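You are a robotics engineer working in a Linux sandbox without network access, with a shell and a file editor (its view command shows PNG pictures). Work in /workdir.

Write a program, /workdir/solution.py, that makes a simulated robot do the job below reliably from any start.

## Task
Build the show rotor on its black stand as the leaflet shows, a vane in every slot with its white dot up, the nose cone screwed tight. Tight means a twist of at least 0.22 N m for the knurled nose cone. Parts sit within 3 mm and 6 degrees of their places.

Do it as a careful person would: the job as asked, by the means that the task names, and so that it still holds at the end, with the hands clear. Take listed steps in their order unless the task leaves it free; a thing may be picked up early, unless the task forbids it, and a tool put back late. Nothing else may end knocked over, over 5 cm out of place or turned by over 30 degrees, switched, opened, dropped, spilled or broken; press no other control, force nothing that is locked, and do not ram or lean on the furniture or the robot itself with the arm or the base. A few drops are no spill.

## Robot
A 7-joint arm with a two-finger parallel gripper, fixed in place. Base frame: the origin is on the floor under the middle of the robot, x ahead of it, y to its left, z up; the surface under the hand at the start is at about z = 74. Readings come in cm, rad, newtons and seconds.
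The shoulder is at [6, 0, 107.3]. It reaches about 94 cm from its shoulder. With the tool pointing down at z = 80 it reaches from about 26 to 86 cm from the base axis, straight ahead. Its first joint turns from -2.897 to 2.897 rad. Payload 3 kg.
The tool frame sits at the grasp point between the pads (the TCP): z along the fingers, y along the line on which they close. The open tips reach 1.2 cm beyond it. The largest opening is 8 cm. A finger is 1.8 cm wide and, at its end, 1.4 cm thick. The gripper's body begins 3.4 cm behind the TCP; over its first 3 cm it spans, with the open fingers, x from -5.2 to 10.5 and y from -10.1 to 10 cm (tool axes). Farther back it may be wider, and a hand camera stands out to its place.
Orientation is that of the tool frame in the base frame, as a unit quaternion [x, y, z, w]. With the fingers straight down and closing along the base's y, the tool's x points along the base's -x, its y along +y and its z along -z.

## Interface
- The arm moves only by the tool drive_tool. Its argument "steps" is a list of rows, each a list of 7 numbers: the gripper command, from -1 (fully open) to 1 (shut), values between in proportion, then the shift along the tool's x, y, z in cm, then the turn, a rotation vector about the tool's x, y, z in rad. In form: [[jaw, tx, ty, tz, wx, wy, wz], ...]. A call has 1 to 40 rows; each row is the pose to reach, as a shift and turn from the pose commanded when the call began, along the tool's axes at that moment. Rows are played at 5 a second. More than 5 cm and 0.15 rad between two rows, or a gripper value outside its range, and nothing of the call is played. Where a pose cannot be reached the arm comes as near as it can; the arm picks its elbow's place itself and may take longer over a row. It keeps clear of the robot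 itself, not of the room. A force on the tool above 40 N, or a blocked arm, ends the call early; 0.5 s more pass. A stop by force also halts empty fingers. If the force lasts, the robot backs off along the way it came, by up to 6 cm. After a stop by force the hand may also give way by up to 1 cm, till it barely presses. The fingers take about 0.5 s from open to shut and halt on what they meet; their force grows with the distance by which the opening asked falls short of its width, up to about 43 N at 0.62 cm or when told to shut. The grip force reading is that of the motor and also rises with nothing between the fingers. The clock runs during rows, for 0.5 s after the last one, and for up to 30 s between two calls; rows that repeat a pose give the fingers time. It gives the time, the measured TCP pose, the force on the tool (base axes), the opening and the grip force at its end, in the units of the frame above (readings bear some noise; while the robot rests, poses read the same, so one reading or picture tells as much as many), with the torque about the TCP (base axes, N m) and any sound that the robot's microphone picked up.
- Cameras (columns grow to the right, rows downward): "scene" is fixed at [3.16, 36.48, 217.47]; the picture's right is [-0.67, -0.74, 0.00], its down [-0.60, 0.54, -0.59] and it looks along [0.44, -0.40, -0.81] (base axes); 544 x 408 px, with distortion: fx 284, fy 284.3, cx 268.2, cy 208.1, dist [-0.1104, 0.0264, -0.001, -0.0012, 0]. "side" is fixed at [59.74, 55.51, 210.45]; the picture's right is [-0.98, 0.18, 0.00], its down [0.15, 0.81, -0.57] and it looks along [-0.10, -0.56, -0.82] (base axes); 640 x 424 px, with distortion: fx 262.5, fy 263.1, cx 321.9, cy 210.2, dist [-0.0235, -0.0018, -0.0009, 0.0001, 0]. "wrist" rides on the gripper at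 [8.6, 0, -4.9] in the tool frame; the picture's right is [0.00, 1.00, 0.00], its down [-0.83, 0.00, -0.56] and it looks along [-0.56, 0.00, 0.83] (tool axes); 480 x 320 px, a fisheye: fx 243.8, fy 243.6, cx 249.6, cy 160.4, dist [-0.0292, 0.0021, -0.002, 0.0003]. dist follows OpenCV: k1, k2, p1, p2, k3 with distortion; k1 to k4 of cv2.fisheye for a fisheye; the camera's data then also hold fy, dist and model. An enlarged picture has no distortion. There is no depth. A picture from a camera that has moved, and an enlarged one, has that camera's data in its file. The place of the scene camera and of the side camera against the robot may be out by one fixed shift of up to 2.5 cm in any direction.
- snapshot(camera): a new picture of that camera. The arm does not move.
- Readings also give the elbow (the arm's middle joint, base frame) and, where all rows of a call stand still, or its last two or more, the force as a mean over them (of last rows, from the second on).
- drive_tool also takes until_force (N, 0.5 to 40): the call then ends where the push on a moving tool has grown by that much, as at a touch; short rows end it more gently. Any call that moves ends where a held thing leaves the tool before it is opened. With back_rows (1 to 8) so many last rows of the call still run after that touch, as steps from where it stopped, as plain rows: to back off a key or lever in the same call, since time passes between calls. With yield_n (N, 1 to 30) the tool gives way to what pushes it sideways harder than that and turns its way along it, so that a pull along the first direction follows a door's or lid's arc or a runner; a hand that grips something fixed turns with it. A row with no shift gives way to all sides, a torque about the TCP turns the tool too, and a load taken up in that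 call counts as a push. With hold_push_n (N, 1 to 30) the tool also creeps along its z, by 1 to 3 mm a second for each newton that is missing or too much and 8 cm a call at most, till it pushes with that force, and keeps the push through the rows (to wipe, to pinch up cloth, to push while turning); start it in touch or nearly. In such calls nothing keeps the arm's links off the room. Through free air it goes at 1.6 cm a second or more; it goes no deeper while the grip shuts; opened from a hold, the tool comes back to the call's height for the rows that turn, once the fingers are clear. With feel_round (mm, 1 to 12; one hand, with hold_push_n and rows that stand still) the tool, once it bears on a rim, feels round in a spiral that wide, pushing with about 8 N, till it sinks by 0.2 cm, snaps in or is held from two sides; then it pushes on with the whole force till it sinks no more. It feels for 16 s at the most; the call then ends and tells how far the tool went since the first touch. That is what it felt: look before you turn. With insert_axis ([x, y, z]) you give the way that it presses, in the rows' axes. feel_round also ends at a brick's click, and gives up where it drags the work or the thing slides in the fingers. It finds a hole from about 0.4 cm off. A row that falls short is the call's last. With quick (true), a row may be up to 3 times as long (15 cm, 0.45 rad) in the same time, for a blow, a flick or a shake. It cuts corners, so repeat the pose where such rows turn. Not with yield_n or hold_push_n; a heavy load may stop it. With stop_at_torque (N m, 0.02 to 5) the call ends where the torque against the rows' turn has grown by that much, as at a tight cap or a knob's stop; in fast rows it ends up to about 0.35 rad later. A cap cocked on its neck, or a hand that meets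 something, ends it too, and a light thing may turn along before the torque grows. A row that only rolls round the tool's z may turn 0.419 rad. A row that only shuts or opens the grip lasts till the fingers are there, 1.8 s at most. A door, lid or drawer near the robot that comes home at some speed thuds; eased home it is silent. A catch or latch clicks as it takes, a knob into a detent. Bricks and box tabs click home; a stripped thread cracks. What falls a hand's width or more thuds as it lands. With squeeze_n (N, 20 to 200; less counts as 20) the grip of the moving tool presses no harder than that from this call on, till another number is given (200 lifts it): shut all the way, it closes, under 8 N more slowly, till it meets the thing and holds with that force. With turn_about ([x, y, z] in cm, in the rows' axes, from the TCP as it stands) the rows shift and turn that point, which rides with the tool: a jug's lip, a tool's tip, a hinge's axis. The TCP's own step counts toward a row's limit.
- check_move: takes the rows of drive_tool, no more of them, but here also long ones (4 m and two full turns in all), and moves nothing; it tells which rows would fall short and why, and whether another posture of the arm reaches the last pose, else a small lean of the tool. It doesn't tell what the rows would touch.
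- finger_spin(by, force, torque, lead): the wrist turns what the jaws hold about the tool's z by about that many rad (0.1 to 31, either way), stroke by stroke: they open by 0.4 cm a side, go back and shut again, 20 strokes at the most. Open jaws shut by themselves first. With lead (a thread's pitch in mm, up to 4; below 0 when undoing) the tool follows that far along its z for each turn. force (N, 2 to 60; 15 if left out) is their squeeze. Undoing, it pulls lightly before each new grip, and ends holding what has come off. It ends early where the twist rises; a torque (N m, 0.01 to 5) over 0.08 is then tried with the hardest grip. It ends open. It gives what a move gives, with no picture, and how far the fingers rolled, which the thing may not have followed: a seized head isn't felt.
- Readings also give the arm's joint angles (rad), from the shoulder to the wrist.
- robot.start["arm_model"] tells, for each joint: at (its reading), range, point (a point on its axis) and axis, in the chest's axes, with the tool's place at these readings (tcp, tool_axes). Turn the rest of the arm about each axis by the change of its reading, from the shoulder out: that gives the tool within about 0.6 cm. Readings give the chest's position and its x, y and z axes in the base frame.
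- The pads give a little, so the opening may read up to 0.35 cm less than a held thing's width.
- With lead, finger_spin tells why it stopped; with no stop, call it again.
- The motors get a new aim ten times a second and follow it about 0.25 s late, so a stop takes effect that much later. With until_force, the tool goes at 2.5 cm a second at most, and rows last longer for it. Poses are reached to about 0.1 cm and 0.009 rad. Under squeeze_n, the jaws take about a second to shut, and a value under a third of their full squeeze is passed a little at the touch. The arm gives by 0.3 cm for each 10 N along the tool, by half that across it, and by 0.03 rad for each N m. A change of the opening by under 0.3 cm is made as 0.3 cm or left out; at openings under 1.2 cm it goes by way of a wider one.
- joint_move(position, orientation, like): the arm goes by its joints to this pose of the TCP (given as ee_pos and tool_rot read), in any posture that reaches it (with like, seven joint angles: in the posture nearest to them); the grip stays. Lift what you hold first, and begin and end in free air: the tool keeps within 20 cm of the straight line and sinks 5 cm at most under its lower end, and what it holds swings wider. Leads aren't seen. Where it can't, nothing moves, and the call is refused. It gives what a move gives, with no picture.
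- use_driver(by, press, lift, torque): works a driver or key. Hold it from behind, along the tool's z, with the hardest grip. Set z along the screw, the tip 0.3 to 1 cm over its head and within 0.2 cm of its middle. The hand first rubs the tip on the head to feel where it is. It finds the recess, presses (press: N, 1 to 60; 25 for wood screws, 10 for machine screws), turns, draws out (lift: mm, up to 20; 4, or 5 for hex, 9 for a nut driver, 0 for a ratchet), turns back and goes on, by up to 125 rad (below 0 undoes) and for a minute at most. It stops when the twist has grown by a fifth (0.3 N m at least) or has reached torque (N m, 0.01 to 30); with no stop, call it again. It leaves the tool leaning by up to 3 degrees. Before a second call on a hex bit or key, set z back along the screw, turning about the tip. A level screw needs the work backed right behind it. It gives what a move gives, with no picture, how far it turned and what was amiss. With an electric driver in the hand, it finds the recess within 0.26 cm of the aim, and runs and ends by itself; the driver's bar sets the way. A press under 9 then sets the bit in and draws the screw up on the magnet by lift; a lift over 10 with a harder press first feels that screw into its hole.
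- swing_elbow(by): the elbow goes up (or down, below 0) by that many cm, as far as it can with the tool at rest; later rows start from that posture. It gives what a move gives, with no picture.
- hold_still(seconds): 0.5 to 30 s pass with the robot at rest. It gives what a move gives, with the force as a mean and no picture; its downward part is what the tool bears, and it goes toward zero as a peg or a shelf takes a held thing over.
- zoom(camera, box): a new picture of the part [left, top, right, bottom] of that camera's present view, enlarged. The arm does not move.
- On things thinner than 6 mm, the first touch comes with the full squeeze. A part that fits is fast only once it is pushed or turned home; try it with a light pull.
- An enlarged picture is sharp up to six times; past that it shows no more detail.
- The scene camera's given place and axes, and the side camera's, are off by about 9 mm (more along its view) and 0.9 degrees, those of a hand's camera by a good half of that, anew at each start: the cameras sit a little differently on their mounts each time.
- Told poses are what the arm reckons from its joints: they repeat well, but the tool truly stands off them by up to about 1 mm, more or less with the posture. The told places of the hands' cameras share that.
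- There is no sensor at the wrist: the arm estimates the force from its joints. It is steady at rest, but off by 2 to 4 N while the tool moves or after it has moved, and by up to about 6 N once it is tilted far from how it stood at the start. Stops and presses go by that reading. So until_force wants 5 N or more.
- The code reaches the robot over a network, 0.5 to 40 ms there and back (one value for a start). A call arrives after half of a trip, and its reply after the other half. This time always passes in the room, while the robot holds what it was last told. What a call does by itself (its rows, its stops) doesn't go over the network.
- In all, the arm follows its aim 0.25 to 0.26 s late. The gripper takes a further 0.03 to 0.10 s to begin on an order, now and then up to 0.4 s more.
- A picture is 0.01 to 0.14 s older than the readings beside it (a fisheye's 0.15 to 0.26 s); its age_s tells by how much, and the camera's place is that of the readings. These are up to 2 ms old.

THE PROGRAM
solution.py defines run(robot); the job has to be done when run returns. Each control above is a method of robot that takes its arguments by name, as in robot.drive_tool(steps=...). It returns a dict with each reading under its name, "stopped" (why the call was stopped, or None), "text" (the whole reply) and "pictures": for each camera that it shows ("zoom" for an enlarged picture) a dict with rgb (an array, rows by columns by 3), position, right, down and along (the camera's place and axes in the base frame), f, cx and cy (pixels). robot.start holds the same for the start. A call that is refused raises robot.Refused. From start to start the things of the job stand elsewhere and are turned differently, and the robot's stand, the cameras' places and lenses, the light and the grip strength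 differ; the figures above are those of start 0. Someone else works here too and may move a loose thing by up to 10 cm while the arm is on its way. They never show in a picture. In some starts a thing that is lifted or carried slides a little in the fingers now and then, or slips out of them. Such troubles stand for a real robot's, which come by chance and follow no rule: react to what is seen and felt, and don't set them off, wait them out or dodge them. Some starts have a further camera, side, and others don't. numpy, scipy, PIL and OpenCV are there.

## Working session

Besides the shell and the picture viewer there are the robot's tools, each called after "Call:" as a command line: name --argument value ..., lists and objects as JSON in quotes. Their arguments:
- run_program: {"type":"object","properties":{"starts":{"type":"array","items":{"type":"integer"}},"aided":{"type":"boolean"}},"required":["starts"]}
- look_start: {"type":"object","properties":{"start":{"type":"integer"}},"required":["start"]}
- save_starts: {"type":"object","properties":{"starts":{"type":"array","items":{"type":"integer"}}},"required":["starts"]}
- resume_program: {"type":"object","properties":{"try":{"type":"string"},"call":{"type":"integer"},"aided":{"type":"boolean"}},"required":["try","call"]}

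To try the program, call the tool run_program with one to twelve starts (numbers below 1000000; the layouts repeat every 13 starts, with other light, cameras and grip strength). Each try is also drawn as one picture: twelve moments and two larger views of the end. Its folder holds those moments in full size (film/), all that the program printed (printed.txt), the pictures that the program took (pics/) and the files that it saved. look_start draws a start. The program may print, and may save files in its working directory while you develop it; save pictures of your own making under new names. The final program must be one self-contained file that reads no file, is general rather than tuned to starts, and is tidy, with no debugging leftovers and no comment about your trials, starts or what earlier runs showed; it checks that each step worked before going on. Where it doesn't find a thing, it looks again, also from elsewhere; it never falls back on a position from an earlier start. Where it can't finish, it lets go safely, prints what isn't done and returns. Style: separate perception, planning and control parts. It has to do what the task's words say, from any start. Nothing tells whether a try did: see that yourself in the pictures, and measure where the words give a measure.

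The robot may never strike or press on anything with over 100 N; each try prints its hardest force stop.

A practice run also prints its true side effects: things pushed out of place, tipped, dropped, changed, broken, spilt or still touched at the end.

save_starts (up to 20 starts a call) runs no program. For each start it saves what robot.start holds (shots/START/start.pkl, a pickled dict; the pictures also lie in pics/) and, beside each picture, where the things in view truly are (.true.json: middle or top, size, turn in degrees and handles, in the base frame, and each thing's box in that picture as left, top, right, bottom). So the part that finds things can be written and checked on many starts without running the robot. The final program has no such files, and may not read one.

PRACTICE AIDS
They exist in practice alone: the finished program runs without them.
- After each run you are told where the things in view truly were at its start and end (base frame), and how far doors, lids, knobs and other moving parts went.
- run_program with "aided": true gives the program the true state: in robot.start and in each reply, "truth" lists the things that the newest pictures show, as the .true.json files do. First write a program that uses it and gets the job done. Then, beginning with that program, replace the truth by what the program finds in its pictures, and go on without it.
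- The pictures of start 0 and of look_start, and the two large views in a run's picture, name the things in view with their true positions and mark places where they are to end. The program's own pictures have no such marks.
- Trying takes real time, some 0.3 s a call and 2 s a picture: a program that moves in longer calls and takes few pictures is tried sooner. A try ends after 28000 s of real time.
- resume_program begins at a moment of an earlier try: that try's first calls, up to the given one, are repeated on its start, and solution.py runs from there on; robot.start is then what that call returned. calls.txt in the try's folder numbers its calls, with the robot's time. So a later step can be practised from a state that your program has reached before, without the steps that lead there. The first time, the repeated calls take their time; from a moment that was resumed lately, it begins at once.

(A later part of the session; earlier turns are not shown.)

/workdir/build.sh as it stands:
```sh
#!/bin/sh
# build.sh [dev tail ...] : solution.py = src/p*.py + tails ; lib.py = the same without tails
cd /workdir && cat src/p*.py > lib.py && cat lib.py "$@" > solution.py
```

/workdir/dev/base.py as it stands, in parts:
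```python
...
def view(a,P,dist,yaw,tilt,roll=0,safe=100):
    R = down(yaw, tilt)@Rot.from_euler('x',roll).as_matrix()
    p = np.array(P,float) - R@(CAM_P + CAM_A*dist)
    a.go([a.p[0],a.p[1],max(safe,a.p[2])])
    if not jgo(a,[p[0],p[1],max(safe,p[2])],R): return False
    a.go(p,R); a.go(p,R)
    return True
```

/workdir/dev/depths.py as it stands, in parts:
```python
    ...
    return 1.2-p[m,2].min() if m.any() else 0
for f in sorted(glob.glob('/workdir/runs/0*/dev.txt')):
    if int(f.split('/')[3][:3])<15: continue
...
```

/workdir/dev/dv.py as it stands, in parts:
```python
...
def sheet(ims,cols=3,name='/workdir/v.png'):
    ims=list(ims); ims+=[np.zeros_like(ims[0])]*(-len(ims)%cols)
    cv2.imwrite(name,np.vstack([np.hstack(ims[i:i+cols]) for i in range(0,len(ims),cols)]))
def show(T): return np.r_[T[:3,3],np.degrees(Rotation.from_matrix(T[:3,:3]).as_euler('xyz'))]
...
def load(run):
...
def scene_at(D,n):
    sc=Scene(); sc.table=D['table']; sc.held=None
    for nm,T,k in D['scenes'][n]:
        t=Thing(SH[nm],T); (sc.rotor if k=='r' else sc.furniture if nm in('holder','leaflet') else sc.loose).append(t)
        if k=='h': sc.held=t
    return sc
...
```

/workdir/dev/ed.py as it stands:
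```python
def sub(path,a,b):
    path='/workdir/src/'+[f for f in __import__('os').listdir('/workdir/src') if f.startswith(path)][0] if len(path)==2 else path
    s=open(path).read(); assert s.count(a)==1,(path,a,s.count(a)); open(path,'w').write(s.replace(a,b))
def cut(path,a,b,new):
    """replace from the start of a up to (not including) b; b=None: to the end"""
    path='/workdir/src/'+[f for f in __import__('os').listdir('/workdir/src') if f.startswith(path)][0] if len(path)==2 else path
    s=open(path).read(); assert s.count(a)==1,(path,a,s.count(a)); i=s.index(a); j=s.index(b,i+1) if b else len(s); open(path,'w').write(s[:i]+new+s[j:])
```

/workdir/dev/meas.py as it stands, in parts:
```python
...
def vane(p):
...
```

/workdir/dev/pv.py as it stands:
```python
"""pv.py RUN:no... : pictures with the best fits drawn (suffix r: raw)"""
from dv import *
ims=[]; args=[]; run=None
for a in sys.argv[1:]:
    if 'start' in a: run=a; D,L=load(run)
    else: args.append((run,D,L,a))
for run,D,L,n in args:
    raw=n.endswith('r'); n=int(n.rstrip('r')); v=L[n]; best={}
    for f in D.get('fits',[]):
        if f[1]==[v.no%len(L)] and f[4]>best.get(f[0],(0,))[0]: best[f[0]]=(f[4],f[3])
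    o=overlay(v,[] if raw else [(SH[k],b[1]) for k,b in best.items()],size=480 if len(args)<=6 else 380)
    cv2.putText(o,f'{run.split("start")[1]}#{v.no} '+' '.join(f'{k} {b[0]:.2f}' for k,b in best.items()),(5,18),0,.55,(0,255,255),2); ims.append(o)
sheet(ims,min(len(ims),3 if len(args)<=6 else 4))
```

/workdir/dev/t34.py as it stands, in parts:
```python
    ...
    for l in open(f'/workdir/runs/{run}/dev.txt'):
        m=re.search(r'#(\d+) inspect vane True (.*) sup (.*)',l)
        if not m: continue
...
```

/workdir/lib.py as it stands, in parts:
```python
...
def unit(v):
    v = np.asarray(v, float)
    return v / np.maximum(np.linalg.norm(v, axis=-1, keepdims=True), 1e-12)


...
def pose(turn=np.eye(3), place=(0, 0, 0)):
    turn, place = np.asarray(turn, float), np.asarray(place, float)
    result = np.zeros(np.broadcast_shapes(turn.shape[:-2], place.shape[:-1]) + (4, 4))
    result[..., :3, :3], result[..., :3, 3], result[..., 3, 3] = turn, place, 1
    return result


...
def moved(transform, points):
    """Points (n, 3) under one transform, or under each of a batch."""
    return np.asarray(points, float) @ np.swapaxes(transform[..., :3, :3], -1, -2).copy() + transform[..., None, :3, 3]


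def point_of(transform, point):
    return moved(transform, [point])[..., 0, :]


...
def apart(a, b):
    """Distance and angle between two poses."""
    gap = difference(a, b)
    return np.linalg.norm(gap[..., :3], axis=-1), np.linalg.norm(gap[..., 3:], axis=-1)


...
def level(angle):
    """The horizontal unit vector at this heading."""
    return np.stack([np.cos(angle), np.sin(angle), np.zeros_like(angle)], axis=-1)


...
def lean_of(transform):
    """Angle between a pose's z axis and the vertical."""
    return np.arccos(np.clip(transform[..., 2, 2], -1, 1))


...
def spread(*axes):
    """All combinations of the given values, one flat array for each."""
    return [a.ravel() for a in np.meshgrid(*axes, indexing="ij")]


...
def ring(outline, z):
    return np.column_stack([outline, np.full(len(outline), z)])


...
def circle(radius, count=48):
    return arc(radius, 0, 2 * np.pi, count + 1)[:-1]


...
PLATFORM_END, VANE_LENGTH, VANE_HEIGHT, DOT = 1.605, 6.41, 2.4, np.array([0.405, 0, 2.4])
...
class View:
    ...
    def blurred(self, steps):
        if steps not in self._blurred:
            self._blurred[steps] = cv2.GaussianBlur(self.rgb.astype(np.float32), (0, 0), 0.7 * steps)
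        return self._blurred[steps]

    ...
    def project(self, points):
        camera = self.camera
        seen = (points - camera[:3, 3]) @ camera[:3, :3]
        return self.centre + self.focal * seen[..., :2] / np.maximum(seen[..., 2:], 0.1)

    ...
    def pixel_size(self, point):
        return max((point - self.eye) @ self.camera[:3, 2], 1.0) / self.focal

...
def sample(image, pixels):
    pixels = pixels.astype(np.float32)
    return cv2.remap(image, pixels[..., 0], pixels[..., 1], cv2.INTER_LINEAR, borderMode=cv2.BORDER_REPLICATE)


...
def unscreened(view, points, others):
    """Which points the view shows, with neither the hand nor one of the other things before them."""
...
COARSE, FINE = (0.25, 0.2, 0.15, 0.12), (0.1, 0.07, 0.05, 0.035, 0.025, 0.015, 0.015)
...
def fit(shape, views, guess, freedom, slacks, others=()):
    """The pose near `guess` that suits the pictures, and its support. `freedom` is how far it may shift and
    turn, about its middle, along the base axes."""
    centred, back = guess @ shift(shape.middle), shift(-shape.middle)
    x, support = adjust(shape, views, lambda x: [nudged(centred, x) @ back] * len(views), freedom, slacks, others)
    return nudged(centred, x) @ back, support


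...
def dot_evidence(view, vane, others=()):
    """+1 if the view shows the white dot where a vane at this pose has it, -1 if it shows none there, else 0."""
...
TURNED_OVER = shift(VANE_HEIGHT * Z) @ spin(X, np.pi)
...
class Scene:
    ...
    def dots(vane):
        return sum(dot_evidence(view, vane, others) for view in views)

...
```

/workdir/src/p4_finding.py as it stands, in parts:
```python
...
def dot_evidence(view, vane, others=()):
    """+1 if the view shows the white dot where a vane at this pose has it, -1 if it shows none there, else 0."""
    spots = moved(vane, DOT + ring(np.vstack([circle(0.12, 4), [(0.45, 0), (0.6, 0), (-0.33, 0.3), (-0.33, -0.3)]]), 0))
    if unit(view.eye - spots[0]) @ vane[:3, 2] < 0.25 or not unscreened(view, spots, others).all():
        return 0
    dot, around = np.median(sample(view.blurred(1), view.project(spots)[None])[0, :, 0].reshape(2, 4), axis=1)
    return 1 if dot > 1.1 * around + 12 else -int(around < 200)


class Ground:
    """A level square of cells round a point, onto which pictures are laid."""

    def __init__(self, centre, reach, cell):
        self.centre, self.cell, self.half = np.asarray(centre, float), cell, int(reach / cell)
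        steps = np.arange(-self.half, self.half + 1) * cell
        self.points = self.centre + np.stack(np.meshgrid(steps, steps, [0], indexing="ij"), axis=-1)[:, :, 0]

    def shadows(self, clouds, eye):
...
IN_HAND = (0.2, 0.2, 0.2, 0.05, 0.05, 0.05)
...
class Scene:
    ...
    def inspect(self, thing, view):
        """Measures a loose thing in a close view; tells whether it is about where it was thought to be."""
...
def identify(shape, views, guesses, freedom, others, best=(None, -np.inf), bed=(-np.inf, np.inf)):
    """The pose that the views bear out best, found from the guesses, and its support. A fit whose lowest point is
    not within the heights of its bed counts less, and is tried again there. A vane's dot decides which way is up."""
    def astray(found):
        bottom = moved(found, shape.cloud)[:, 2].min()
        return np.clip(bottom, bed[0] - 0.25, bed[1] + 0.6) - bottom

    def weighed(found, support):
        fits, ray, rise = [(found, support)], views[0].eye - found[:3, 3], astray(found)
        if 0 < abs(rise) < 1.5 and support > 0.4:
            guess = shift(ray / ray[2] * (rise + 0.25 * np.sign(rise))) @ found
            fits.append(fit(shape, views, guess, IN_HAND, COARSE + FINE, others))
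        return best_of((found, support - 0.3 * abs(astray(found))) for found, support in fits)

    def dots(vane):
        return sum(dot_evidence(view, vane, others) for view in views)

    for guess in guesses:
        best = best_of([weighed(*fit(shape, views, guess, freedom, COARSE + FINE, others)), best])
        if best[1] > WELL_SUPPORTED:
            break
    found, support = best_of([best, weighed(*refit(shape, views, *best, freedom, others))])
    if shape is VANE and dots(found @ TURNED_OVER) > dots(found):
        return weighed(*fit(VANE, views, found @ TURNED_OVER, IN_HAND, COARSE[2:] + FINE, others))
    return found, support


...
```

```bash
cd /workdir && cut -c1-190 runs/043_start40/dev.txt | grep -v "lined up"
```

```text
[369]  #0 inspect vane True 31.59 21.84 74.00 0.9 1.5 40.2 sup 0.77
[376]  #1 grip 3.98 -0.20 3.26 -1.5 -46.7 177.6 w 0.32 sup 0.23>0.76(10) z 3.68
[382] !! #1 the vane has slid to the fingertips <mount fetch pick> 
[386]  #2 MOUNTED 7 NO sup 0.14>0.22(13)
[404] !! #7 a viewpoint is out of reach <take_stock take_stock face_rotor travel> 
[412] survey #11 v(31,79) v(84,22) v(63,15) v(27,63) v(37,25) p(46,32) c(52,19) l(79,65) h(43,66) h(69,34)
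[412]   truth locking plate [45.9 32.2 75. ] tilt 0 yaw -12.0 r 13.5 err 0.1
[426]  #12 inspect vane True 33.91 23.92 73.98 0.8 1.3 16.7 sup 0.74
[433]  #13 grip 2.99 -0.04 1.67 -5.3 -9.9 179.6 w 0.44 sup 0.74 z 7.08
[437]  #14 grip 2.99 -0.03 1.66 -5.5 -10.0 179.9 w 0.44 sup 0.78 z 10.00
[439]  #15 grip 2.99 -0.03 1.66 -5.4 -9.9 179.9 w 0.44 sup 0.78 z 7.84
[442]  #16 grip 3.01 -0.03 1.65 -4.6 -10.0 179.8 w 0.44 sup 0.71 z 5.31
[445]  #17 MOUNTED 7 yes sup 0.77
[454]  #18 inspect vane True 29.32 65.61 74.03 0.0 1.9 -124.1 sup 0.80
[460]  #19 grip 2.91 -0.03 1.66 -4.8 -9.8 179.6 w 0.41 sup 0.72 z 7.11
[468]  #20 grip 2.90 -0.04 1.68 -5.1 -9.8 179.5 w 0.41 sup 0.78 z 10.01
[470]  #21 grip 2.90 -0.03 1.67 -5.1 -9.8 179.6 w 0.41 sup 0.74 z 7.86
[473]  #22 grip 2.94 -0.02 1.63 -5.0 -9.8 179.6 w 0.41 sup 0.69 z 5.35
[476]  #23 MOUNTED 8 yes sup 0.77
[482]  #24 inspect vane True 66.43 14.30 73.95 0.5 1.5 166.0 sup 0.77
[489]  #25 grip 3.00 -0.03 1.63 -4.9 -10.2 179.6 w 0.44 sup 0.75 z 7.06
[495]  #26 grip 2.99 -0.03 1.63 -5.2 -10.1 179.8 w 0.44 sup 0.71 z 10.00
[497]  #27 grip 2.98 -0.02 1.63 -5.2 -10.1 179.9 w 0.44 sup 0.72 z 7.83
[500]  #28 grip 3.04 -0.01 1.59 -5.3 -10.0 -180.0 w 0.44 sup 0.65 z 5.37
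[503]  #29 MOUNTED 9 yes sup 0.80
[508]  #30 inspect vane True 29.52 81.92 74.05 0.8 2.1 -59.4 sup 0.68>0.76(17)
[517]  #31 grip 3.31 -0.05 1.71 -7.0 -21.4 -178.9 w 0.44 sup 0.80 z 7.18
[523]  #32 grip 3.31 -0.05 1.72 -7.2 -21.4 -178.8 w 0.44 sup 0.78 z 9.99
[525]  #33 grip 3.31 -0.05 1.72 -7.3 -21.5 -178.7 w 0.44 sup 0.78 z 7.87
[528]  #34 grip 3.30 -0.05 1.73 -7.2 -21.2 -178.8 w 0.44 sup 0.72 z 5.30
[531]   line None off [-0.16 -0.19 -0.44  0.   -0.   -0.  ] F [-0.9  0.4 -0.6] T [-0.08, -0.01, -0.3] q [ 0.81  1.29  0.    0.46  0.01  1.78 -0.29]
[531]  #35 MOUNTED 10 yes sup 0.72
[536]  #36 inspect vane True 84.72 24.94 73.81 -2.5 1.9 -103.5 sup 0.60>0.61(28)
[546]   line stopped in row 5: the held thing left the tool; th off [-0.05  0.05  0.   -0.    0.    0.  ] F [ 0.8 -1.2 -0.6] T [0.04, -0.09, 0.01] q [ 0.22  1.1  -0.01  1.03  0.51  0.89  1.7
[546] !! #36 the arm did not arrive (stopped in row 5: the held thing left the tool) <pick withdraw expect> 0.60>0.61(28)
[552]  #37 MOUNTED 11 NO sup 0.13>0.19(14)
[568] !! #42 a viewpoint is out of reach <take_stock take_stock face_rotor travel> 
[576] survey #46 v(78,22) p(46,32) c(52,19) l(78,65) h(43,66) h(69,34)
[576]   truth locking plate [45.9 32.2 75. ] tilt 0 yaw -12.0 r 13.5 err 0.2
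[576]   truth rotor vane [78.2 22.3 75.1] tilt 178 yaw -160.0 r 35.7 err 0.1
[590]  #47 inspect vane False 81.06 23.49 73.90 0.0 0.0 -156.0 sup 0.42>0.78(5)
[590] !! #47 the vane is not where it was <pick approach inspect> 
[598]  #48 MOUNTED 11 NO sup 0.17>0.22(13)
[615] !! #53 a viewpoint is out of reach <take_stock take_stock face_rotor travel> 
[642] survey #63 v(78,22) p(46,32) c(52,19) l(78,65) h(69,34) h(43,66)
[642]   truth locking plate [45.9 32.2 75. ] tilt 0 yaw -12.0 r 13.5 err 0.4
[642]   truth rotor vane [78.2 22.3 75.1] tilt 178 yaw -160.0 r 35.7 err 0.2
[660]  #64 inspect vane False 80.91 23.49 73.90 0.0 0.0 -156.0 sup 0.48>0.79(5)
[660] !! #64 the vane is not where it was <pick approach inspect> 
[667]  #65 MOUNTED 11 NO sup 0.17>0.18(14)
[743] survey #87 v(78,22) p(46,32) c(81,50) h(43,66) h(69,34)
[743]   truth locking plate [45.9 32.2 75. ] tilt 0 yaw -12.0 r 13.5 err 0.3
[743]   truth rotor vane [78.2 22.3 75.1] tilt 178 yaw -160.0 r 35.7 err 0.1
[743]   truth knurled nose cone [52.1 19.5 76.1] tilt 0 yaw -31.0 r 25.5 err 42.1
[763]  #88 inspect vane False 81.16 23.74 73.90 0.0 0.0 -156.0 sup 0.47>0.78(4)
[763] !! #88 the vane is not where it was <pick approach inspect> 
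[770]  #89 MOUNTED 11 NO sup 0.13>0.19(14)
[788] !! #94 a viewpoint is out of reach <take_stock take_stock face_rotor travel> 
[835] survey #110 v(78,22) p(46,32) c(81,51) h(69,34) h(43,66)
[835]   truth locking plate [45.9 32.2 75. ] tilt 0 yaw -12.0 r 13.5 err 0.2
[835]   truth rotor vane [78.2 22.3 75.1] tilt 178 yaw -160.0 r 35.7 err 0.1
[835]   truth knurled nose cone [52.1 19.5 76.1] tilt 0 yaw -31.0 r 25.5 err 42.2
[859]  #111 inspect vane False 81.16 23.74 73.90 0.0 0.0 -156.0 sup 0.46>0.78(4)
[859] !! #111 the vane is not where it was <pick approach inspect> 
```

```bash
cd /workdir && python3 dev/pv.py 043_start40 47 64 88 36 && python3 - <<'EOF'
import sys; sys.path.insert(0,'dev')
from dv import *
D,L=load('043_start40')
for n in (47,64,88):
    for f in D['fits']:
        if f[1]==[n]: print(n,f[0],'guess',show(f[2]),'->',show(f[3]),'%.2f'%f[4],f[5])
EOF
cat dev/dv.py
```

```text
47 vane guess [  81.262   23.685   73.901    0.       0.    -156.   ] -> [  81.347   23.617   74.155   -0.079    4.747 -157.832] 0.42 (0.5, 0.5, 0.5, 0.2, 0.2, 0.2)
47 vane guess [  81.17    23.537   73.901    0.       0.    -157.91 ] -> [  81.19    23.511   73.722   -0.238    3.705 -158.31 ] 0.48 (0.5, 0.5, 0.5, 0.2, 0.2, 0.2)
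47 vane guess [  81.25    23.536   74.145   -0.238    3.705 -158.31 ] -> [  81.198   23.517   73.762   -0.309    3.755 -158.321] 0.48 (0.2, 0.2, 0.2, 0.05, 0.05, 0.05)
47 vane guess [  81.142   23.504   76.301 -180.       0.    -159.82 ] -> [  81.161   23.494   76.409 -179.329    2.037 -160.405] 0.78 (0.5, 0.5, 0.5, 0.2, 0.2, 0.2)
47 vane guess [  81.251   23.496   74.011    0.671    2.037 -160.405] -> [  81.238   23.508   73.968    1.263    2.129 -158.218] 0.45 (0.2, 0.2, 0.2, 0.05, 0.05, 0.05)
64 vane guess [  81.112   23.485   73.901    0.       0.    -156.   ] -> [  81.225   23.459   73.718   -0.336    3.804 -158.456] 0.48 (0.5, 0.5, 0.5, 0.2, 0.2, 0.2)
64 vane guess [  81.283   23.485   74.154   -0.336    3.804 -158.456] -> [  81.242   23.462   73.819   -0.228    3.453 -158.524] 0.48 (0.2, 0.2, 0.2, 0.05, 0.05, 0.05)
64 vane guess [  81.187   23.47    73.901    0.       0.    -157.91 ] -> [  81.258   23.458   73.898    0.015    2.636 -158.63 ] 0.47 (0.5, 0.5, 0.5, 0.2, 0.2, 0.2)
64 vane guess [  81.159   23.437   76.301 -180.       0.    -159.82 ] -> [  81.195   23.441   76.426 -179.27     2.081 -160.554] 0.79 (0.5, 0.5, 0.5, 0.2, 0.2, 0.2)
64 vane guess [  81.287   23.441   74.028    0.73     2.081 -160.554] -> [  81.27    23.449   73.962    1.318    2.128 -158.366] 0.44 (0.2, 0.2, 0.2, 0.05, 0.05, 0.05)
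88 vane guess [  81.162   23.535   73.901    0.       0.    -156.   ] -> [  81.218   23.462   73.977    0.108    2.583 -158.575] 0.47 (0.5, 0.5, 0.5, 0.2, 0.2, 0.2)
88 vane guess [  81.137   23.487   73.901    0.       0.    -157.91 ] -> [  81.219   23.461   73.984    0.16     2.511 -158.583] 0.47 (0.5, 0.5, 0.5, 0.2, 0.2, 0.2)
88 vane guess [  81.176   23.454   76.301 -180.       0.    -159.82 ] -> [  81.153   23.447   76.467 -179.334    2.048 -160.493] 0.78 (0.5, 0.5, 0.5, 0.2, 0.2, 0.2)
88 vane guess [  81.243   23.449   74.069    0.666    2.048 -160.493] -> [  81.236   23.463   74.072    0.601    1.975 -158.632] 0.46 (0.2, 0.2, 0.2, 0.05, 0.05, 0.05)
import sys,os,time,pickle; os.environ['OMP_NUM_THREADS']='1'; os.environ['OPENBLAS_NUM_THREADS']='1'
sys.path.insert(0,'/workdir')
from lib import *
import lib
np.set_printoptions(precision=3,suppress=True,linewidth=170)
def overlay(view,items,size=640,slack=0.02,others=()):
    o=cv2.resize(view.rgb[...,::-1],None,fx=2,fy=2,interpolation=cv2.INTER_CUBIC)
    for shape,T in items:
        s=Sighting(shape,T,view,slack,others)
        for (u,v),w in zip(s.pixels,s.weights): cv2.circle(o,(int((u*2+.5)*8),int((v*2+.5)*8)),9,(0,255,0) if w>0.5 else (0,0,255),-1,cv2.LINE_AA,3)
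    return cv2.resize(o,(size,size),interpolation=cv2.INTER_AREA)
def sheet(ims,cols=3,name='/workdir/v.png'):
    ims=list(ims); ims+=[np.zeros_like(ims[0])]*(-len(ims)%cols)
    cv2.imwrite(name,np.vstack([np.hstack(ims[i:i+cols]) for i in range(0,len(ims),cols)]))
def show(T): return np.r_[T[:3,3],np.degrees(Rotation.from_matrix(T[:3,:3]).as_euler('xyz'))]
def wrist(): return pickle.load(open('/workdir/shots/0/start.pkl','rb'))['pictures']['wrist']
SH=dict(stand=STAND,disc=DISC,vane=VANE,plate=PLATE,cone=CONE,holder=HOLDER,leaflet=LEAFLET); NAMES={v:k for k,v in SH.items()}
def load(run):
    import glob
    D=pickle.load(open(sorted(glob.glob(f'/workdir/runs/{run}*/log.pkl'),key=len)[0],'rb')); lens=Lens(wrist()); lens.mount=D['mount']; lens.cast=D['cast']
    D['lens']=lens
    class L:
        def __getitem__(s,i):
            l=D['log'][i]; pic=dict(l['pic']); pic['rgb']=pic['rgb'] if pic['rgb'].ndim==3 else cv2.imdecode(pic['rgb'],1); v=View(pic,lens,l['place'],l['width']); v.tag=l['tag']; v.no=i; return v
        def tagged(s,*t): return [s[i] for i,l in enumerate(D['log']) if l['tag'] in t]
        def __len__(s): return len(D['log'])
    return D,L()
def scene_at(D,n):
    sc=Scene(); sc.table=D['table']; sc.held=None
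    for nm,T,k in D['scenes'][n]:
        t=Thing(SH[nm],T); (sc.rotor if k=='r' else sc.furniture if nm in('holder','leaflet') else sc.loose).append(t)
        if k=='h': sc.held=t
    return sc
def kin(D): return Kinematics(D['start'])
```

View /workdir/v.png

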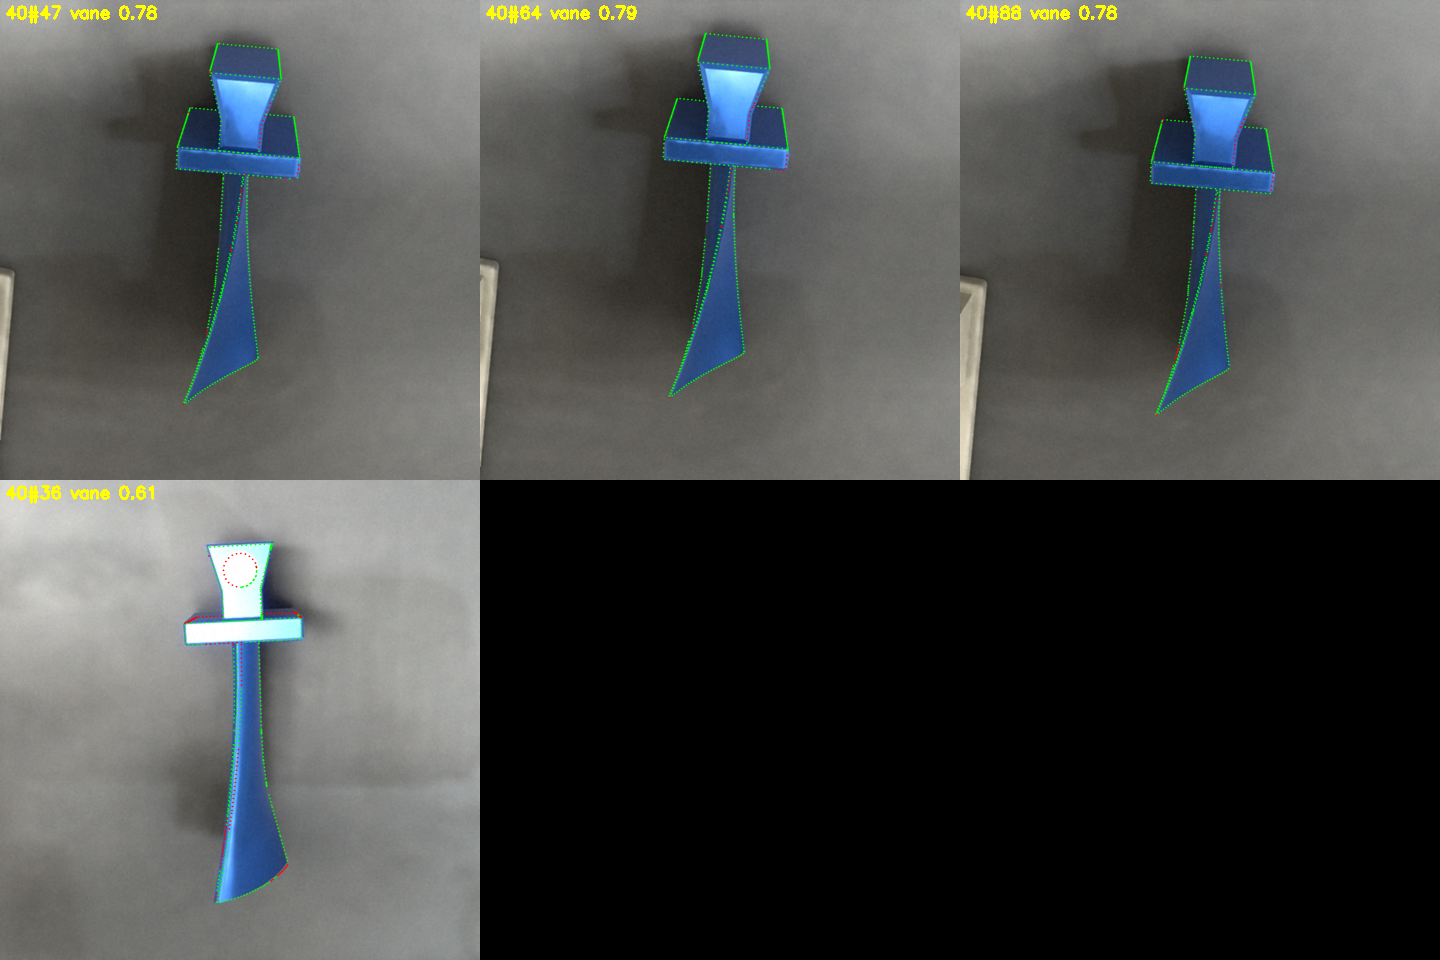

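```bash
cd /workdir/dev && sed -n 1,140p ../src/p3_vision.py
```

```text
# ======================================================================================================
# Perception: pictures of the hand camera, and fitting shapes to them
# ======================================================================================================

LENS_AXES = np.array([(0, 1, 0), (-0.8267, 0, -0.5627), (-0.5627, 0, 0.8267)]).T


class Lens:
    """The hand camera: its fisheye, and its pose on the tool, which the calibration corrects."""

    def __init__(self, picture):
        self.mount = pose(LENS_AXES, (8.6, 0, -4.87))
        self.focal, self.bend = picture["f"], picture["dist"][0]
        self.centre = np.array([picture["cx"], picture["cy"]])
        self.size = np.array(picture["rgb"].shape[1::-1])
        self.cast = np.ones(3, np.float32)

    def balance(self, views):
        """Takes the colour cast from pictures that mostly show the grey table."""
        grey = np.median(np.concatenate([view.rgb[::4, ::4] for view in views]), axis=(0, 1))
        self.cast = (grey / grey.mean()).astype(np.float32)

    def pixel(self, tool, target):
        x, y, z = point_of(inverse(tool @ self.mount), target)
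        angle = np.arctan2(np.hypot(x, y), z)
        return self.centre + self.focal * angle * (1 + self.bend * angle ** 2) * unit((x, y))

    def covers(self, tool, target):
        """Whether a point is well inside the fisheye picture, and not down where the hand fills it."""
        return np.all(np.abs(self.pixel(tool, target) / self.size - (0.5, 0.4)) < (0.42, 0.32))

    def box(self, tool, target, radius):
        """The part of the fisheye picture that shows a ball in the room."""
        distance = np.linalg.norm(target - point_of(tool, self.mount[:3, 3]))
        half = np.clip(self.focal * np.arctan(radius / distance), 34, 125)
        middle = np.clip(self.pixel(tool, target), half, self.size - half)
        return np.r_[middle - half, middle + half].astype(int).tolist()


class View:
    """An enlarged picture, with the hand as it stood."""

    def __init__(self, picture, lens, place, width):
        axes = Rotation.from_matrix(np.column_stack([picture[k] for k in ("right", "down", "along")]) @ LENS_AXES.T)
        self.tool, self.lens, self.width = pose(axes.as_matrix(), place), lens, width
        self.rgb, self.focal = picture["rgb"], picture["f"]
        self.centre = np.array([picture["cx"], picture["cy"]])
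        self.size = np.array(self.rgb.shape[1::-1])
        self._blurred, self._trends = {}, {}
        grain = np.median(np.linalg.norm(np.diff(self.blurred(1), axis=1), axis=2))
        self.faint = max(2.0, 2.5 * grain)

    @property
    def camera(self):
        return self.tool @ self.lens.mount

    @property
    def eye(self):
        return self.camera[:3, 3]

    def blurred(self, steps):
        if steps not in self._blurred:
            self._blurred[steps] = cv2.GaussianBlur(self.rgb.astype(np.float32), (0, 0), 0.7 * steps)
        return self._blurred[steps]

    def trend(self, blur):
        """The doubled normals of the picture's edges, smeared over `blur` pixels."""
        blur = int(np.clip(blur, 1, 20))
        if blur not in self._trends:
            dy, dx = np.gradient(self.blurred(1 + blur // 4), axis=(0, 1))
            self._trends[blur] = cv2.GaussianBlur(doubled_normals(dx, dy, 2 * self.faint), (0, 0), blur)
        return self._trends[blur]

    def project(self, points):
        camera = self.camera
        seen = (points - camera[:3, 3]) @ camera[:3, :3]
        return self.centre + self.focal * seen[..., :2] / np.maximum(seen[..., 2:], 0.1)

    def project_many(self, poses, points):
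        """The pixels of a shape's points at each of many poses, and their depths."""
        rows = (inverse(self.camera) @ poses)[:, :3].transpose(1, 0, 2).reshape(-1, 4).astype(np.float32)
        x, y, z = (rows @ np.vstack([points.T, np.ones(len(points))]).astype(np.float32)).reshape(3, len(poses), -1)
        scale = self.focal / np.maximum(z, 0.1)
        return np.stack([x * scale + float(self.centre[0]), y * scale + float(self.centre[1])], axis=2), z

    def pixel_size(self, point):
        return max((point - self.eye) @ self.camera[:3, 2], 1.0) / self.focal

    @cached_property
    def hand_depth(self):
        """For every fourth pixel, how far ahead of the camera the fingers or the gripper's body are."""
        pixels = np.stack(np.meshgrid(*(np.arange(2, size, 4) for size in self.size)), axis=2)
        rays = np.dstack([(pixels - self.centre) / self.focal, np.ones(pixels.shape[:2])]) @ self.lens.mount[:3, :3].T
        depth = np.full(pixels.shape[:2], np.inf)
        for box in hand_boxes(self.width)[:2 * len(FINGER_BOXES) + 1]:
            steps = (box - self.lens.mount[:3, 3])[:, None, None] / (rays + 1e-9)
            enter, leave = steps.min(axis=0).max(axis=2), steps.max(axis=0).min(axis=2)
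            depth = np.where((0 < enter) & (enter < leave), np.minimum(depth, enter), depth)
        return ndimage.minimum_filter(depth, 3)

    def shows(self, points):
        """Which points are in the picture and not behind the hand."""
        pixels, depth = self.project(points), (points - self.eye) @ self.camera[:3, 2]
        cells = (np.clip(pixels, 0, self.size - 4) / 4).astype(int)
        inside = np.all((pixels > 3) & (pixels < self.size - 4), axis=-1)
        return inside & (depth > 0.5) & (depth < self.hand_depth[cells[..., 1], cells[..., 0]])

    def nearest_edges(self, pixels, normals, spread_px):
        """How far along each normal the most likely edge lies, and how much it counts (0 to 1)."""
        stride = max(1, int(spread_px / 3))
        reach = int(2.5 * spread_px / stride) + 3
        offsets = np.arange(-reach, reach + 1.0) * stride
        lines = pixels[:, None] + offsets[:, None] * normals[:, None]
        beside = normals[:, None, ::-1] * [1.5 * stride, -1.5 * stride]
        profile = sum(sample(self.blurred(stride), lines + k * beside) for k in (-1, 0, 1)) / 3
        slope = np.linalg.norm(profile[:, 2:] - profile[:, :-2], axis=2) / 2
        left, peak, right, offsets = slope[:, :-2], slope[:, 1:-1], slope[:, 2:], offsets[2:-2]
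        between_pixels = 0.5 * stride * (left - right) / np.minimum(left - 2 * peak + right, -1e-6)
        offsets = offsets + np.clip(between_pixels, -stride, stride)
        weight = ((peak >= left) & (peak > right)) * peak ** 2 / (peak ** 2 + self.faint ** 2)
        weight = weight * np.exp(-0.5 * (offsets / spread_px) ** 2)
        best = np.arange(len(pixels)), weight.argmax(axis=1)
        return offsets[best], weight[best]


def sample(image, pixels):
    pixels = pixels.astype(np.float32)
    return cv2.remap(image, pixels[..., 0], pixels[..., 1], cv2.INTER_LINEAR, borderMode=cv2.BORDER_REPLICATE)


def doubled_normals(dx, dy, faint):
    """Colour gradients as vectors of twice their angle, 1 long at edges much stronger than `faint`."""
    doubled = np.stack([np.sum(dx * dx - dy * dy, axis=2), np.sum(2 * dx * dy, axis=2)], axis=2)
    return doubled / (np.sum(dx * dx + dy * dy, axis=2, keepdims=True) + faint ** 2)


def unscreened(view, points, others):
    """Which points the view shows, with neither the hand nor one of the other things before them."""
    shown = view.shows(points)
    for other in others:
```

```bash
cd /workdir/dev && cat > t54.py <<'EOF'
from dv import *
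import glob,re
rows=[]
for f in sorted(glob.glob('/workdir/runs/0*/dev.txt')):
    run=f.split('/')[3]
    if int(run[:3])<15 or not os.path.exists(f.replace('dev.txt','log.pkl')): continue
    try: D,L=load(run)
    except Exception as e: print(run,e); continue
    txt=open(f).read()
    ns=[(int(n),'i') for n in re.findall(r'#(\d+) inspect vane',txt)]
    for n,kind in dict.fromkeys(ns):
        fs=[x for x in D['fits'] if x[1]==[n] and x[0]=='vane']
        if not fs: continue
        best=max(fs,key=lambda x:x[4])
        if best[4]<0.6: continue
        v=L[n]; sc=scene_at(D,n)
        for flip,T in enumerate([best[3],best[3]@TURNED_OVER]):
            c=unit(v.eye-point_of(T,DOT))@T[:3,2]
            if c<0.25: continue
            g=np.linspace(-.6,.6,41); P=DOT+ring(np.column_stack(spread(g,g)),0)
            patch=sample(v.blurred(1),v.project(moved(T,P))[None])[0].reshape(41,41,3)
            rows.append(dict(run=run,n=n,flip=flip,c=c,sup=best[4],old=dot_evidence(v,T),patch=patch,px=v.pixel_size(T[:3,3])))
pickle.dump(rows,open('/tmp/dots.pkl','wb'))
import collections
print(collections.Counter((r['flip'],r['old']) for r in rows))
EOF
time python3 t54.py
```

```text
Counter({(0, 1): 541, (1, -1): 24, (0, 0): 7, (1, 1): 4, (1, 0): 1})
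real	1m0.598s
user	0m32.616s
sys	0m27.685s
```

```bash
cd /workdir/dev && cat > t55.py <<'EOF'
from dv import *
rows=pickle.load(open('/tmp/dots.pkl','rb'))
def at(p,xy): return sample(p.astype(np.float32),((xy[:,::-1]+.6)/.03)[None])[0,:,0]
for r in rows:
    i,o=at(r['patch'],circle(0.19,12)),at(r['patch'],circle(0.36,12))
    r['q']=np.percentile(i-o,30); r['med']=np.median(i-o); r['o']=np.median(o); r['i']=np.median(i)
for flip in (0,1):
    q=np.array([r['q'] for r in rows if r['flip']==flip]); print(flip,len(q),np.percentile(q,[0,1,2,5,10,50,90,95,100]).round(1))
odd=sorted([r for r in rows if r['flip']==0],key=lambda r:r['q'])[:16]+sorted([r for r in rows if r['flip']==1],key=lambda r:-r['q'])[:8]
ims=[]
for r in odd:
    im=cv2.resize(r['patch'].clip(0,255).astype(np.uint8)[...,::-1],(140,140)); cv2.putText(im,f"{r['flip']} q{r['q']:.0f} o{r['o']:.0f}",(2,14),0,.5,(0,0,255),1); ims.append(im)
sheet(ims,8)
EOF
python3 t55.py
```

```text
0 548 [  1.5  27.1  50.3  83.1 105.  178.3 206.8 209.4 216.3]
1 29 [-13.1 -12.7 -12.2 -11.   -9.7  -3.4   4.5   7.1  10.8]
```

View /workdir/v.png

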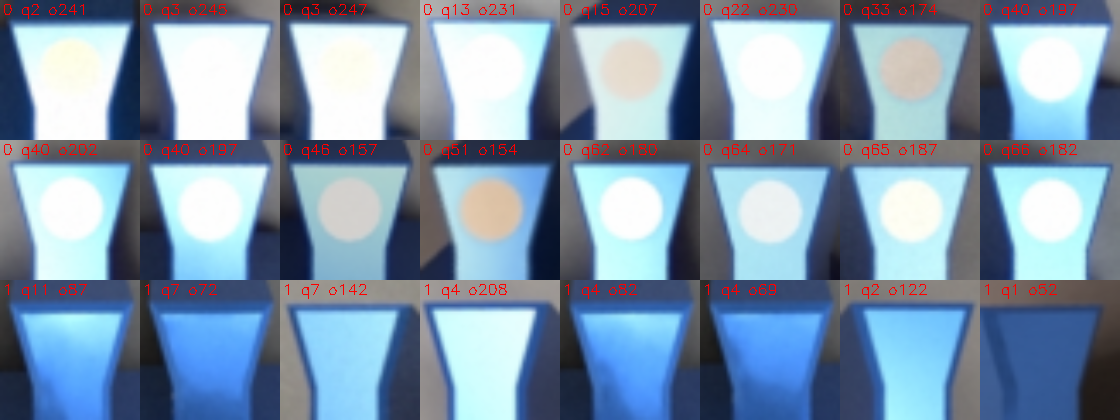

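```bash
cd /workdir && sed -n 140,272p src/p3_vision.py && python3 - <<'EOF'
import sys; sys.path.insert(0,'dev')
from dv import *
rows=pickle.load(open('/tmp/dots.pkl','rb'))
def at(p,xy): return sample(p.astype(np.float32),((xy[:,::-1]+.6)/.03)[None])[0,:,0]
rng=np.random.default_rng(0)
for off in (0,.05,.1,.15):
  for pc in (30,40,50):
    out=[]
    for flip in (0,1):
        q=[]
        for r in rows:
            if r['flip']!=flip: continue
            for k in range(4):
                d=off*level(rng.uniform(0,6.3))[:2]
                q.append(np.percentile(at(r['patch'],circle(0.17,12)+d)-at(r['patch'],circle(0.36,12)+d),pc))
        out.append(np.percentile(q,[1,2,5,10] if flip==0 else [50,90,95,100]).round(0))
    print(off,pc,*out)
EOF
```

```text
    for other in others:
        back = inverse(other.pose)
        shown[shown] = ~other.shape.hides(moved(back, points[shown]), point_of(back, view.eye))
    return shown


def seen_edges(shape, supposed, view, gap, others):
    """Points (in the shape's frame) on the edges that the view shows, and their normals in the picture."""
    points, directions = shape.outline(point_of(inverse(supposed), view.eye), gap)
    shown = unscreened(view, moved(supposed, points), others)
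    points, ahead = points[shown], (points + 0.01 * directions)[shown]
    along = view.project(moved(supposed, ahead)) - view.project(moved(supposed, points))
    return points, unit(along)[:, ::-1] * [1, -1]


class Sighting:
    """The edges of a shape at a supposed pose, paired with the edges of one picture."""

    def __init__(self, shape, supposed, view, slack, others):
        pixel = view.pixel_size(point_of(supposed, shape.middle))
        spread_px = float(np.clip(slack / pixel, 1.2, 30))
        self.view = view
        self.points, self.normals = seen_edges(shape, supposed, view, pixel * max(4, spread_px), others)
        self.pixels = view.project(moved(supposed, self.points))
        self.offsets = self.weights = np.zeros(0)
        if len(self.points):
            self.offsets, self.weights = view.nearest_edges(self.pixels, self.normals, spread_px)
        self.scale = np.sqrt(self.weights) / (2 * spread_px)

    def misses(self, supposed):
        moves = self.view.project(moved(supposed, self.points)) - self.pixels
        return self.scale * (np.sum(moves * self.normals, axis=1) - self.offsets)


# The support at which a search for a better fit ends, and how far off an edge may lie in the rounds of a fit.
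WELL_SUPPORTED = 0.68
COARSE, FINE = (0.25, 0.2, 0.15, 0.12), (0.1, 0.07, 0.05, 0.035, 0.025, 0.015, 0.015)


def adjust(shape, views, place, freedom, slacks, others=()):
    """Finds the parameters x, about `freedom` large, for which the poses `place(x)`, one a view, suit the
    pictures best. Also tells the support: the share of the shape's edges that the pictures bear out."""
    freedom = np.asarray(freedom, float)
    x = np.zeros(len(freedom))
    for slack in slacks:
        sightings = [Sighting(shape, at, view, slack, others) for at, view in zip(place(x * freedom), views)]

        def misses(y):
            return np.concatenate([y] + [s.misses(at) for s, at in zip(sightings, place(y * freedom))])

        now = misses(x)
        jacobian = np.column_stack([misses(x + 1e-3 * e) - now for e in np.eye(len(x))]) / 1e-3
        x = x - np.linalg.solve(jacobian.T @ jacobian, jacobian.T @ now)
    weights = np.concatenate([s.weights for s in sightings])
    return x * freedom, weights.sum() / (len(weights) + 10)


def fit(shape, views, guess, freedom, slacks, others=()):
    """The pose near `guess` that suits the pictures, and its support. `freedom` is how far it may shift and
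    turn, about its middle, along the base axes."""
    centred, back = guess @ shift(shape.middle), shift(-shape.middle)
    x, support = adjust(shape, views, lambda x: [nudged(centred, x) @ back] * len(views), freedom, slacks, others)
    return nudged(centred, x) @ back, support


def refit(shape, views, found, support, freedom, others=()):
    """Shakes a poorly supported fit out of a local best."""
    shakes = np.random.default_rng(0).normal(size=(12, 6)) * np.minimum(freedom, [0.25] * 3 + [0.1] * 3)
    for shake in shakes:
        if support > WELL_SUPPORTED:
            break
        guess = nudged(found @ shift(shape.middle), shake) @ shift(-shape.middle)
        found, support = best_of([(found, support), fit(shape, views, guess, freedom, COARSE[2:] + FINE, others)])
    return found, support


def best_of(results):
    """The best supported of some (thing, support) pairs."""
    return max(results, key=lambda result: result[1])


def scan(shape, views, guess, reach, turn=0.0, others=(), axes=np.eye(3), count=1):
    """The best few poses within `reach` along the first two axes, and `turn` about the third, from the guess."""
    step = reach / 6
    along, turns = np.linspace(-reach, reach, 13), int(turn * shape.radius / step / 1.5)
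    x, y, yaw = spread(along, along, np.arange(-turns, turns + 1) * turn / max(turns, 1))
    twists = np.hstack([np.column_stack([x, y]) @ axes[:2], np.outer(yaw, axes[2])])
    poses = nudged(guess @ shift(shape.middle), twists) @ shift(-shape.middle)
    score = -1e-3 * np.sum(twists ** 2, axis=1)
    for view in views:
        points, normals = seen_edges(shape, guess, view, shape.radius / 9, others)
        if len(points):
            trend = view.trend(0.6 * step / view.pixel_size(point_of(guess, shape.middle)))
            doubled = level(2 * heading(normals))[:, :2].astype(np.float32).ravel()
            score += sample(trend, view.project_many(poses, points)[0]).reshape(len(poses), -1) @ doubled
    peaks = np.flatnonzero(score == ndimage.maximum_filter(score.reshape(13, 13, -1), 3).ravel())
    return poses[peaks[np.argsort(-score[peaks])[:count]]]


def calibrate(lens, views, stand):
    """Corrects the camera's pose on the tool from views of the stand; gives the stand's pose and support."""
    freedom = np.array([0.5] * 3 + [0.02] * 3 + [1, 1, 0.3, 0.003, 0.003, 0.1])

    def apparent(x):
        return cameras @ inverse(cameras @ from_twist(x[:6])) @ nudged(stand, x[6:])

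    def misses(x):
        gaps = difference(apparent(x) @ shift(3 * Z), singly @ shift(3 * Z))
        return np.r_[x / freedom, (gaps / [0.05, 0.05, 0.05, 0.005, 0.005, 1]).ravel()]

    cameras = np.array([view.camera for view in views])
    singly = np.array([fit(STAND, [view], *scan(STAND, [view], stand, 2), [1, 1, 1, 0.03, 0.03, 1e-3], COARSE + FINE)[0]
                       for view in views])
    x = least_squares(misses, np.zeros(12), loss="soft_l1").x
    for slacks in (FINE, FINE[2:], None):
        lens.mount, stand = lens.mount @ from_twist(x[:6]), nudged(stand, x[6:])
        cameras = np.array([view.camera for view in views])
        if slacks:
            stand = turned_right(stand, views) if slacks is FINE else stand
            x, support = adjust(STAND, views, apparent, freedom, slacks)
    return stand, support


def turned_right(stand, views):
    """The stand's pose, turned about its axis to where the flats and the screws are seen."""
    def support(turned):
        return sum(Sighting(STAND_MARKS, turned, view, 0.06, [Thing(STAND, turned)]).weights.mean() for view in views)

    for turns in (np.arange(0, 180, 3.0), np.arange(-2, 3.0)):
        stand = max(stand @ spin(Z, np.radians(turns)), key=support)
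    return stand


0 30 [ 22.  50.  84. 105.] [-4.  6.  7. 10.]
0 40 [ 23.  56.  90. 111.] [-1.  8. 10. 11.]
0 50 [ 25.  65.  94. 112.] [ 0. 12. 12. 13.]
0.05 30 [ 18.  52.  83. 101.] [-3.  6.  8. 14.]
0.05 40 [ 21.  55.  89. 107.] [-1.  7. 12. 18.]
0.05 50 [ 28.  66.  93. 111.] [ 0. 14. 17. 40.]
0.1 30 [12. 34. 52. 62.] [-2.  6.  7. 15.]
0.1 40 [18. 45. 61. 74.] [-1.  8. 11. 18.]
0.1 50 [27. 55. 75. 89.] [ -0.  11.  16. 104.]
0.15 30 [-1. -0.  1.  2.] [-3.  4.  6. 19.]
0.15 40 [2. 3. 5. 7.] [-1.  7. 11. 35.]
0.15 50 [ 9. 13. 18. 23.] [ -0.  19.  24. 116.]
```

```bash
cd /workdir && PYTHONPATH=dev:$PYTHONPATH python3 - <<'EOF'
from ed import *
cut('p4','    spots = moved(vane, DOT + ring(np.vstack([circle(0.12, 4)','class Ground:','''    spots = moved(vane, DOT + ring(np.vstack([circle(0.17, 12), circle(0.36, 12)]), 0))
    if unit(view.eye - spots[0]) @ vane[:3, 2] < 0.25 or not unscreened(view, spots, others).all():
        return 0
    inside, outside = sample(view.blurred(1), view.project(spots)[None])[0, :, 0].reshape(2, -1)
    step, glare = np.percentile(inside - outside, 40), np.median(outside) > 200
    return 1 if step > 22 else -int(step < 12 and not glare)


''')
sub('p4','''        return weighed(*fit(VANE, views, found @ TURNED_OVER, IN_HAND, COARSE[2:] + FINE, others))
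    return found, support''','''        turned = weighed(*fit(VANE, views, found @ TURNED_OVER, IN_HAND, COARSE[2:] + FINE, others))
        return turned if turned[1] > support - 0.2 else (found, support)
    return found, support''')
sub('p4','''A vane's dot decides which way is up."""''','''A vane's dot helps to tell its top."""''')
EOF
./build.sh; sed -n 50,64p src/p4_finding.py; cd dev; cat > t56.py <<'EOF'
from dv import *
import glob,re,collections
C=collections.Counter()
for f in sorted(glob.glob('/workdir/runs/0*/dev.txt'))[int(sys.argv[1])::2]:
    run=f.split('/')[3]
    if int(run[:3])<15 or not os.path.exists(f.replace('dev.txt','log.pkl')): continue
    D,L=load(run); txt=open(f).read()
    for m in re.finditer(r'#(\d+) inspect vane (\w+) (\S+) (\S+) (\S+) (\S+) (\S+) (\S+) sup (\S+)',txt):
        n=int(m[1]); T=pose(Rotation.from_euler('xyz',[float(m[k]) for k in (6,7,8)],degrees=True).as_matrix(),[float(m[k]) for k in (3,4,5)])
        if '>' not in m[9] and lean_of(T)<.2 and m[2]=='True': continue
        sc=scene_at(D,n); vs=[t for t in sc.loose if t.shape is VANE]
        if not vs: continue
        t=min(vs,key=lambda t:np.linalg.norm(t.middle-point_of(T,VANE.middle)))
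        ok=sc.inspect(t,L[n]); d,a=apart(t.pose,T); same=(ok==(m[2]=='True')) and d<.4 and a<.2; C[same]+=1
        if not same: print(run,n,m[2],show(T).round(1),m[9],'->',ok,show(t.pose).round(1),flush=True)
print(C)
EOF
(python3 t56.py 0 > /tmp/a.txt & python3 t56.py 1 > /tmp/b.txt; wait); cat /tmp/a.txt /tmp/b.txt
```

```text
    """+1 if the view shows the white dot where a vane at this pose has it, -1 if it shows none there, else 0."""
    spots = moved(vane, DOT + ring(np.vstack([circle(0.17, 12), circle(0.36, 12)]), 0))
    if unit(view.eye - spots[0]) @ vane[:3, 2] < 0.25 or not unscreened(view, spots, others).all():
        return 0
    inside, outside = sample(view.blurred(1), view.project(spots)[None])[0, :, 0].reshape(2, -1)
    step, glare = np.percentile(inside - outside, 40), np.median(outside) > 200
    return 1 if step > 22 else -int(step < 12 and not glare)


class Ground:
    """A level square of cells round a point, onto which pictures are laid."""

    def __init__(self, centre, reach, cell):
        self.centre, self.cell, self.half = np.asarray(centre, float), cell, int(reach / cell)
        steps = np.arange(-self.half, self.half + 1) * cell
015_start23 109 False [  72.7   44.7   75.   -90.     0.  -156. ] 0.26>0.40(20) -> True [  72.    44.4   76.8  -89.1   16.1 -154.7]
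015_start23 115 False [  72.5   44.7   75.   -90.     0.  -156. ] 0.29>0.39(19) -> True [  71.7   44.6   76.8  -90.6   16.6 -154.8]
015_start25 82 False [42.3 15.5 74.   0.   0.  60. ] 0.20>0.38(14) -> True [39.7 16.3 74.1 -0.2  1.1 56.4]
043_start40 47 False [  81.1   23.5   73.9    0.     0.  -156. ] 0.42>0.78(5) -> True [  81.2   23.5   76.4 -179.3    2.  -160.4]
043_start40 64 False [  80.9   23.5   73.9    0.     0.  -156. ] 0.48>0.79(5) -> True [  81.2   23.4   76.4 -179.3    2.1 -160.6]
043_start40 88 False [  81.2   23.7   73.9    0.     0.  -156. ] 0.47>0.78(4) -> True [  81.2   23.4   76.5 -179.3    2.  -160.5]
043_start40 111 False [  81.2   23.7   73.9    0.     0.  -156. ] 0.46>0.78(4) -> True [  81.2   23.4   76.4 -179.3    2.  -160.5]
Counter({np.True_: 75, np.False_: 7})
015_start18 69 True [  74.3   -7.    74.6  -92.   -17.9 -174.6] 0.57>0.60(19) -> True [  74.5   -9.4   74.6   90.1  -19.  -176. ]
020_start2 103 True [ 34.7   1.8  75.4 180.   -2.4 -77.5] 0.51>0.75(20) -> True [  34.6    1.8   76.3 -179.3   -2.6  -77.7]
020_start2 129 True [ 45.    0.6  75.   92.4   3.4 151.7] 0.52>0.66(25) -> True [ 46.3   3.   75.  -90.6   3.9 154.2]
Counter({np.True_: 117, np.False_: 3})
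```

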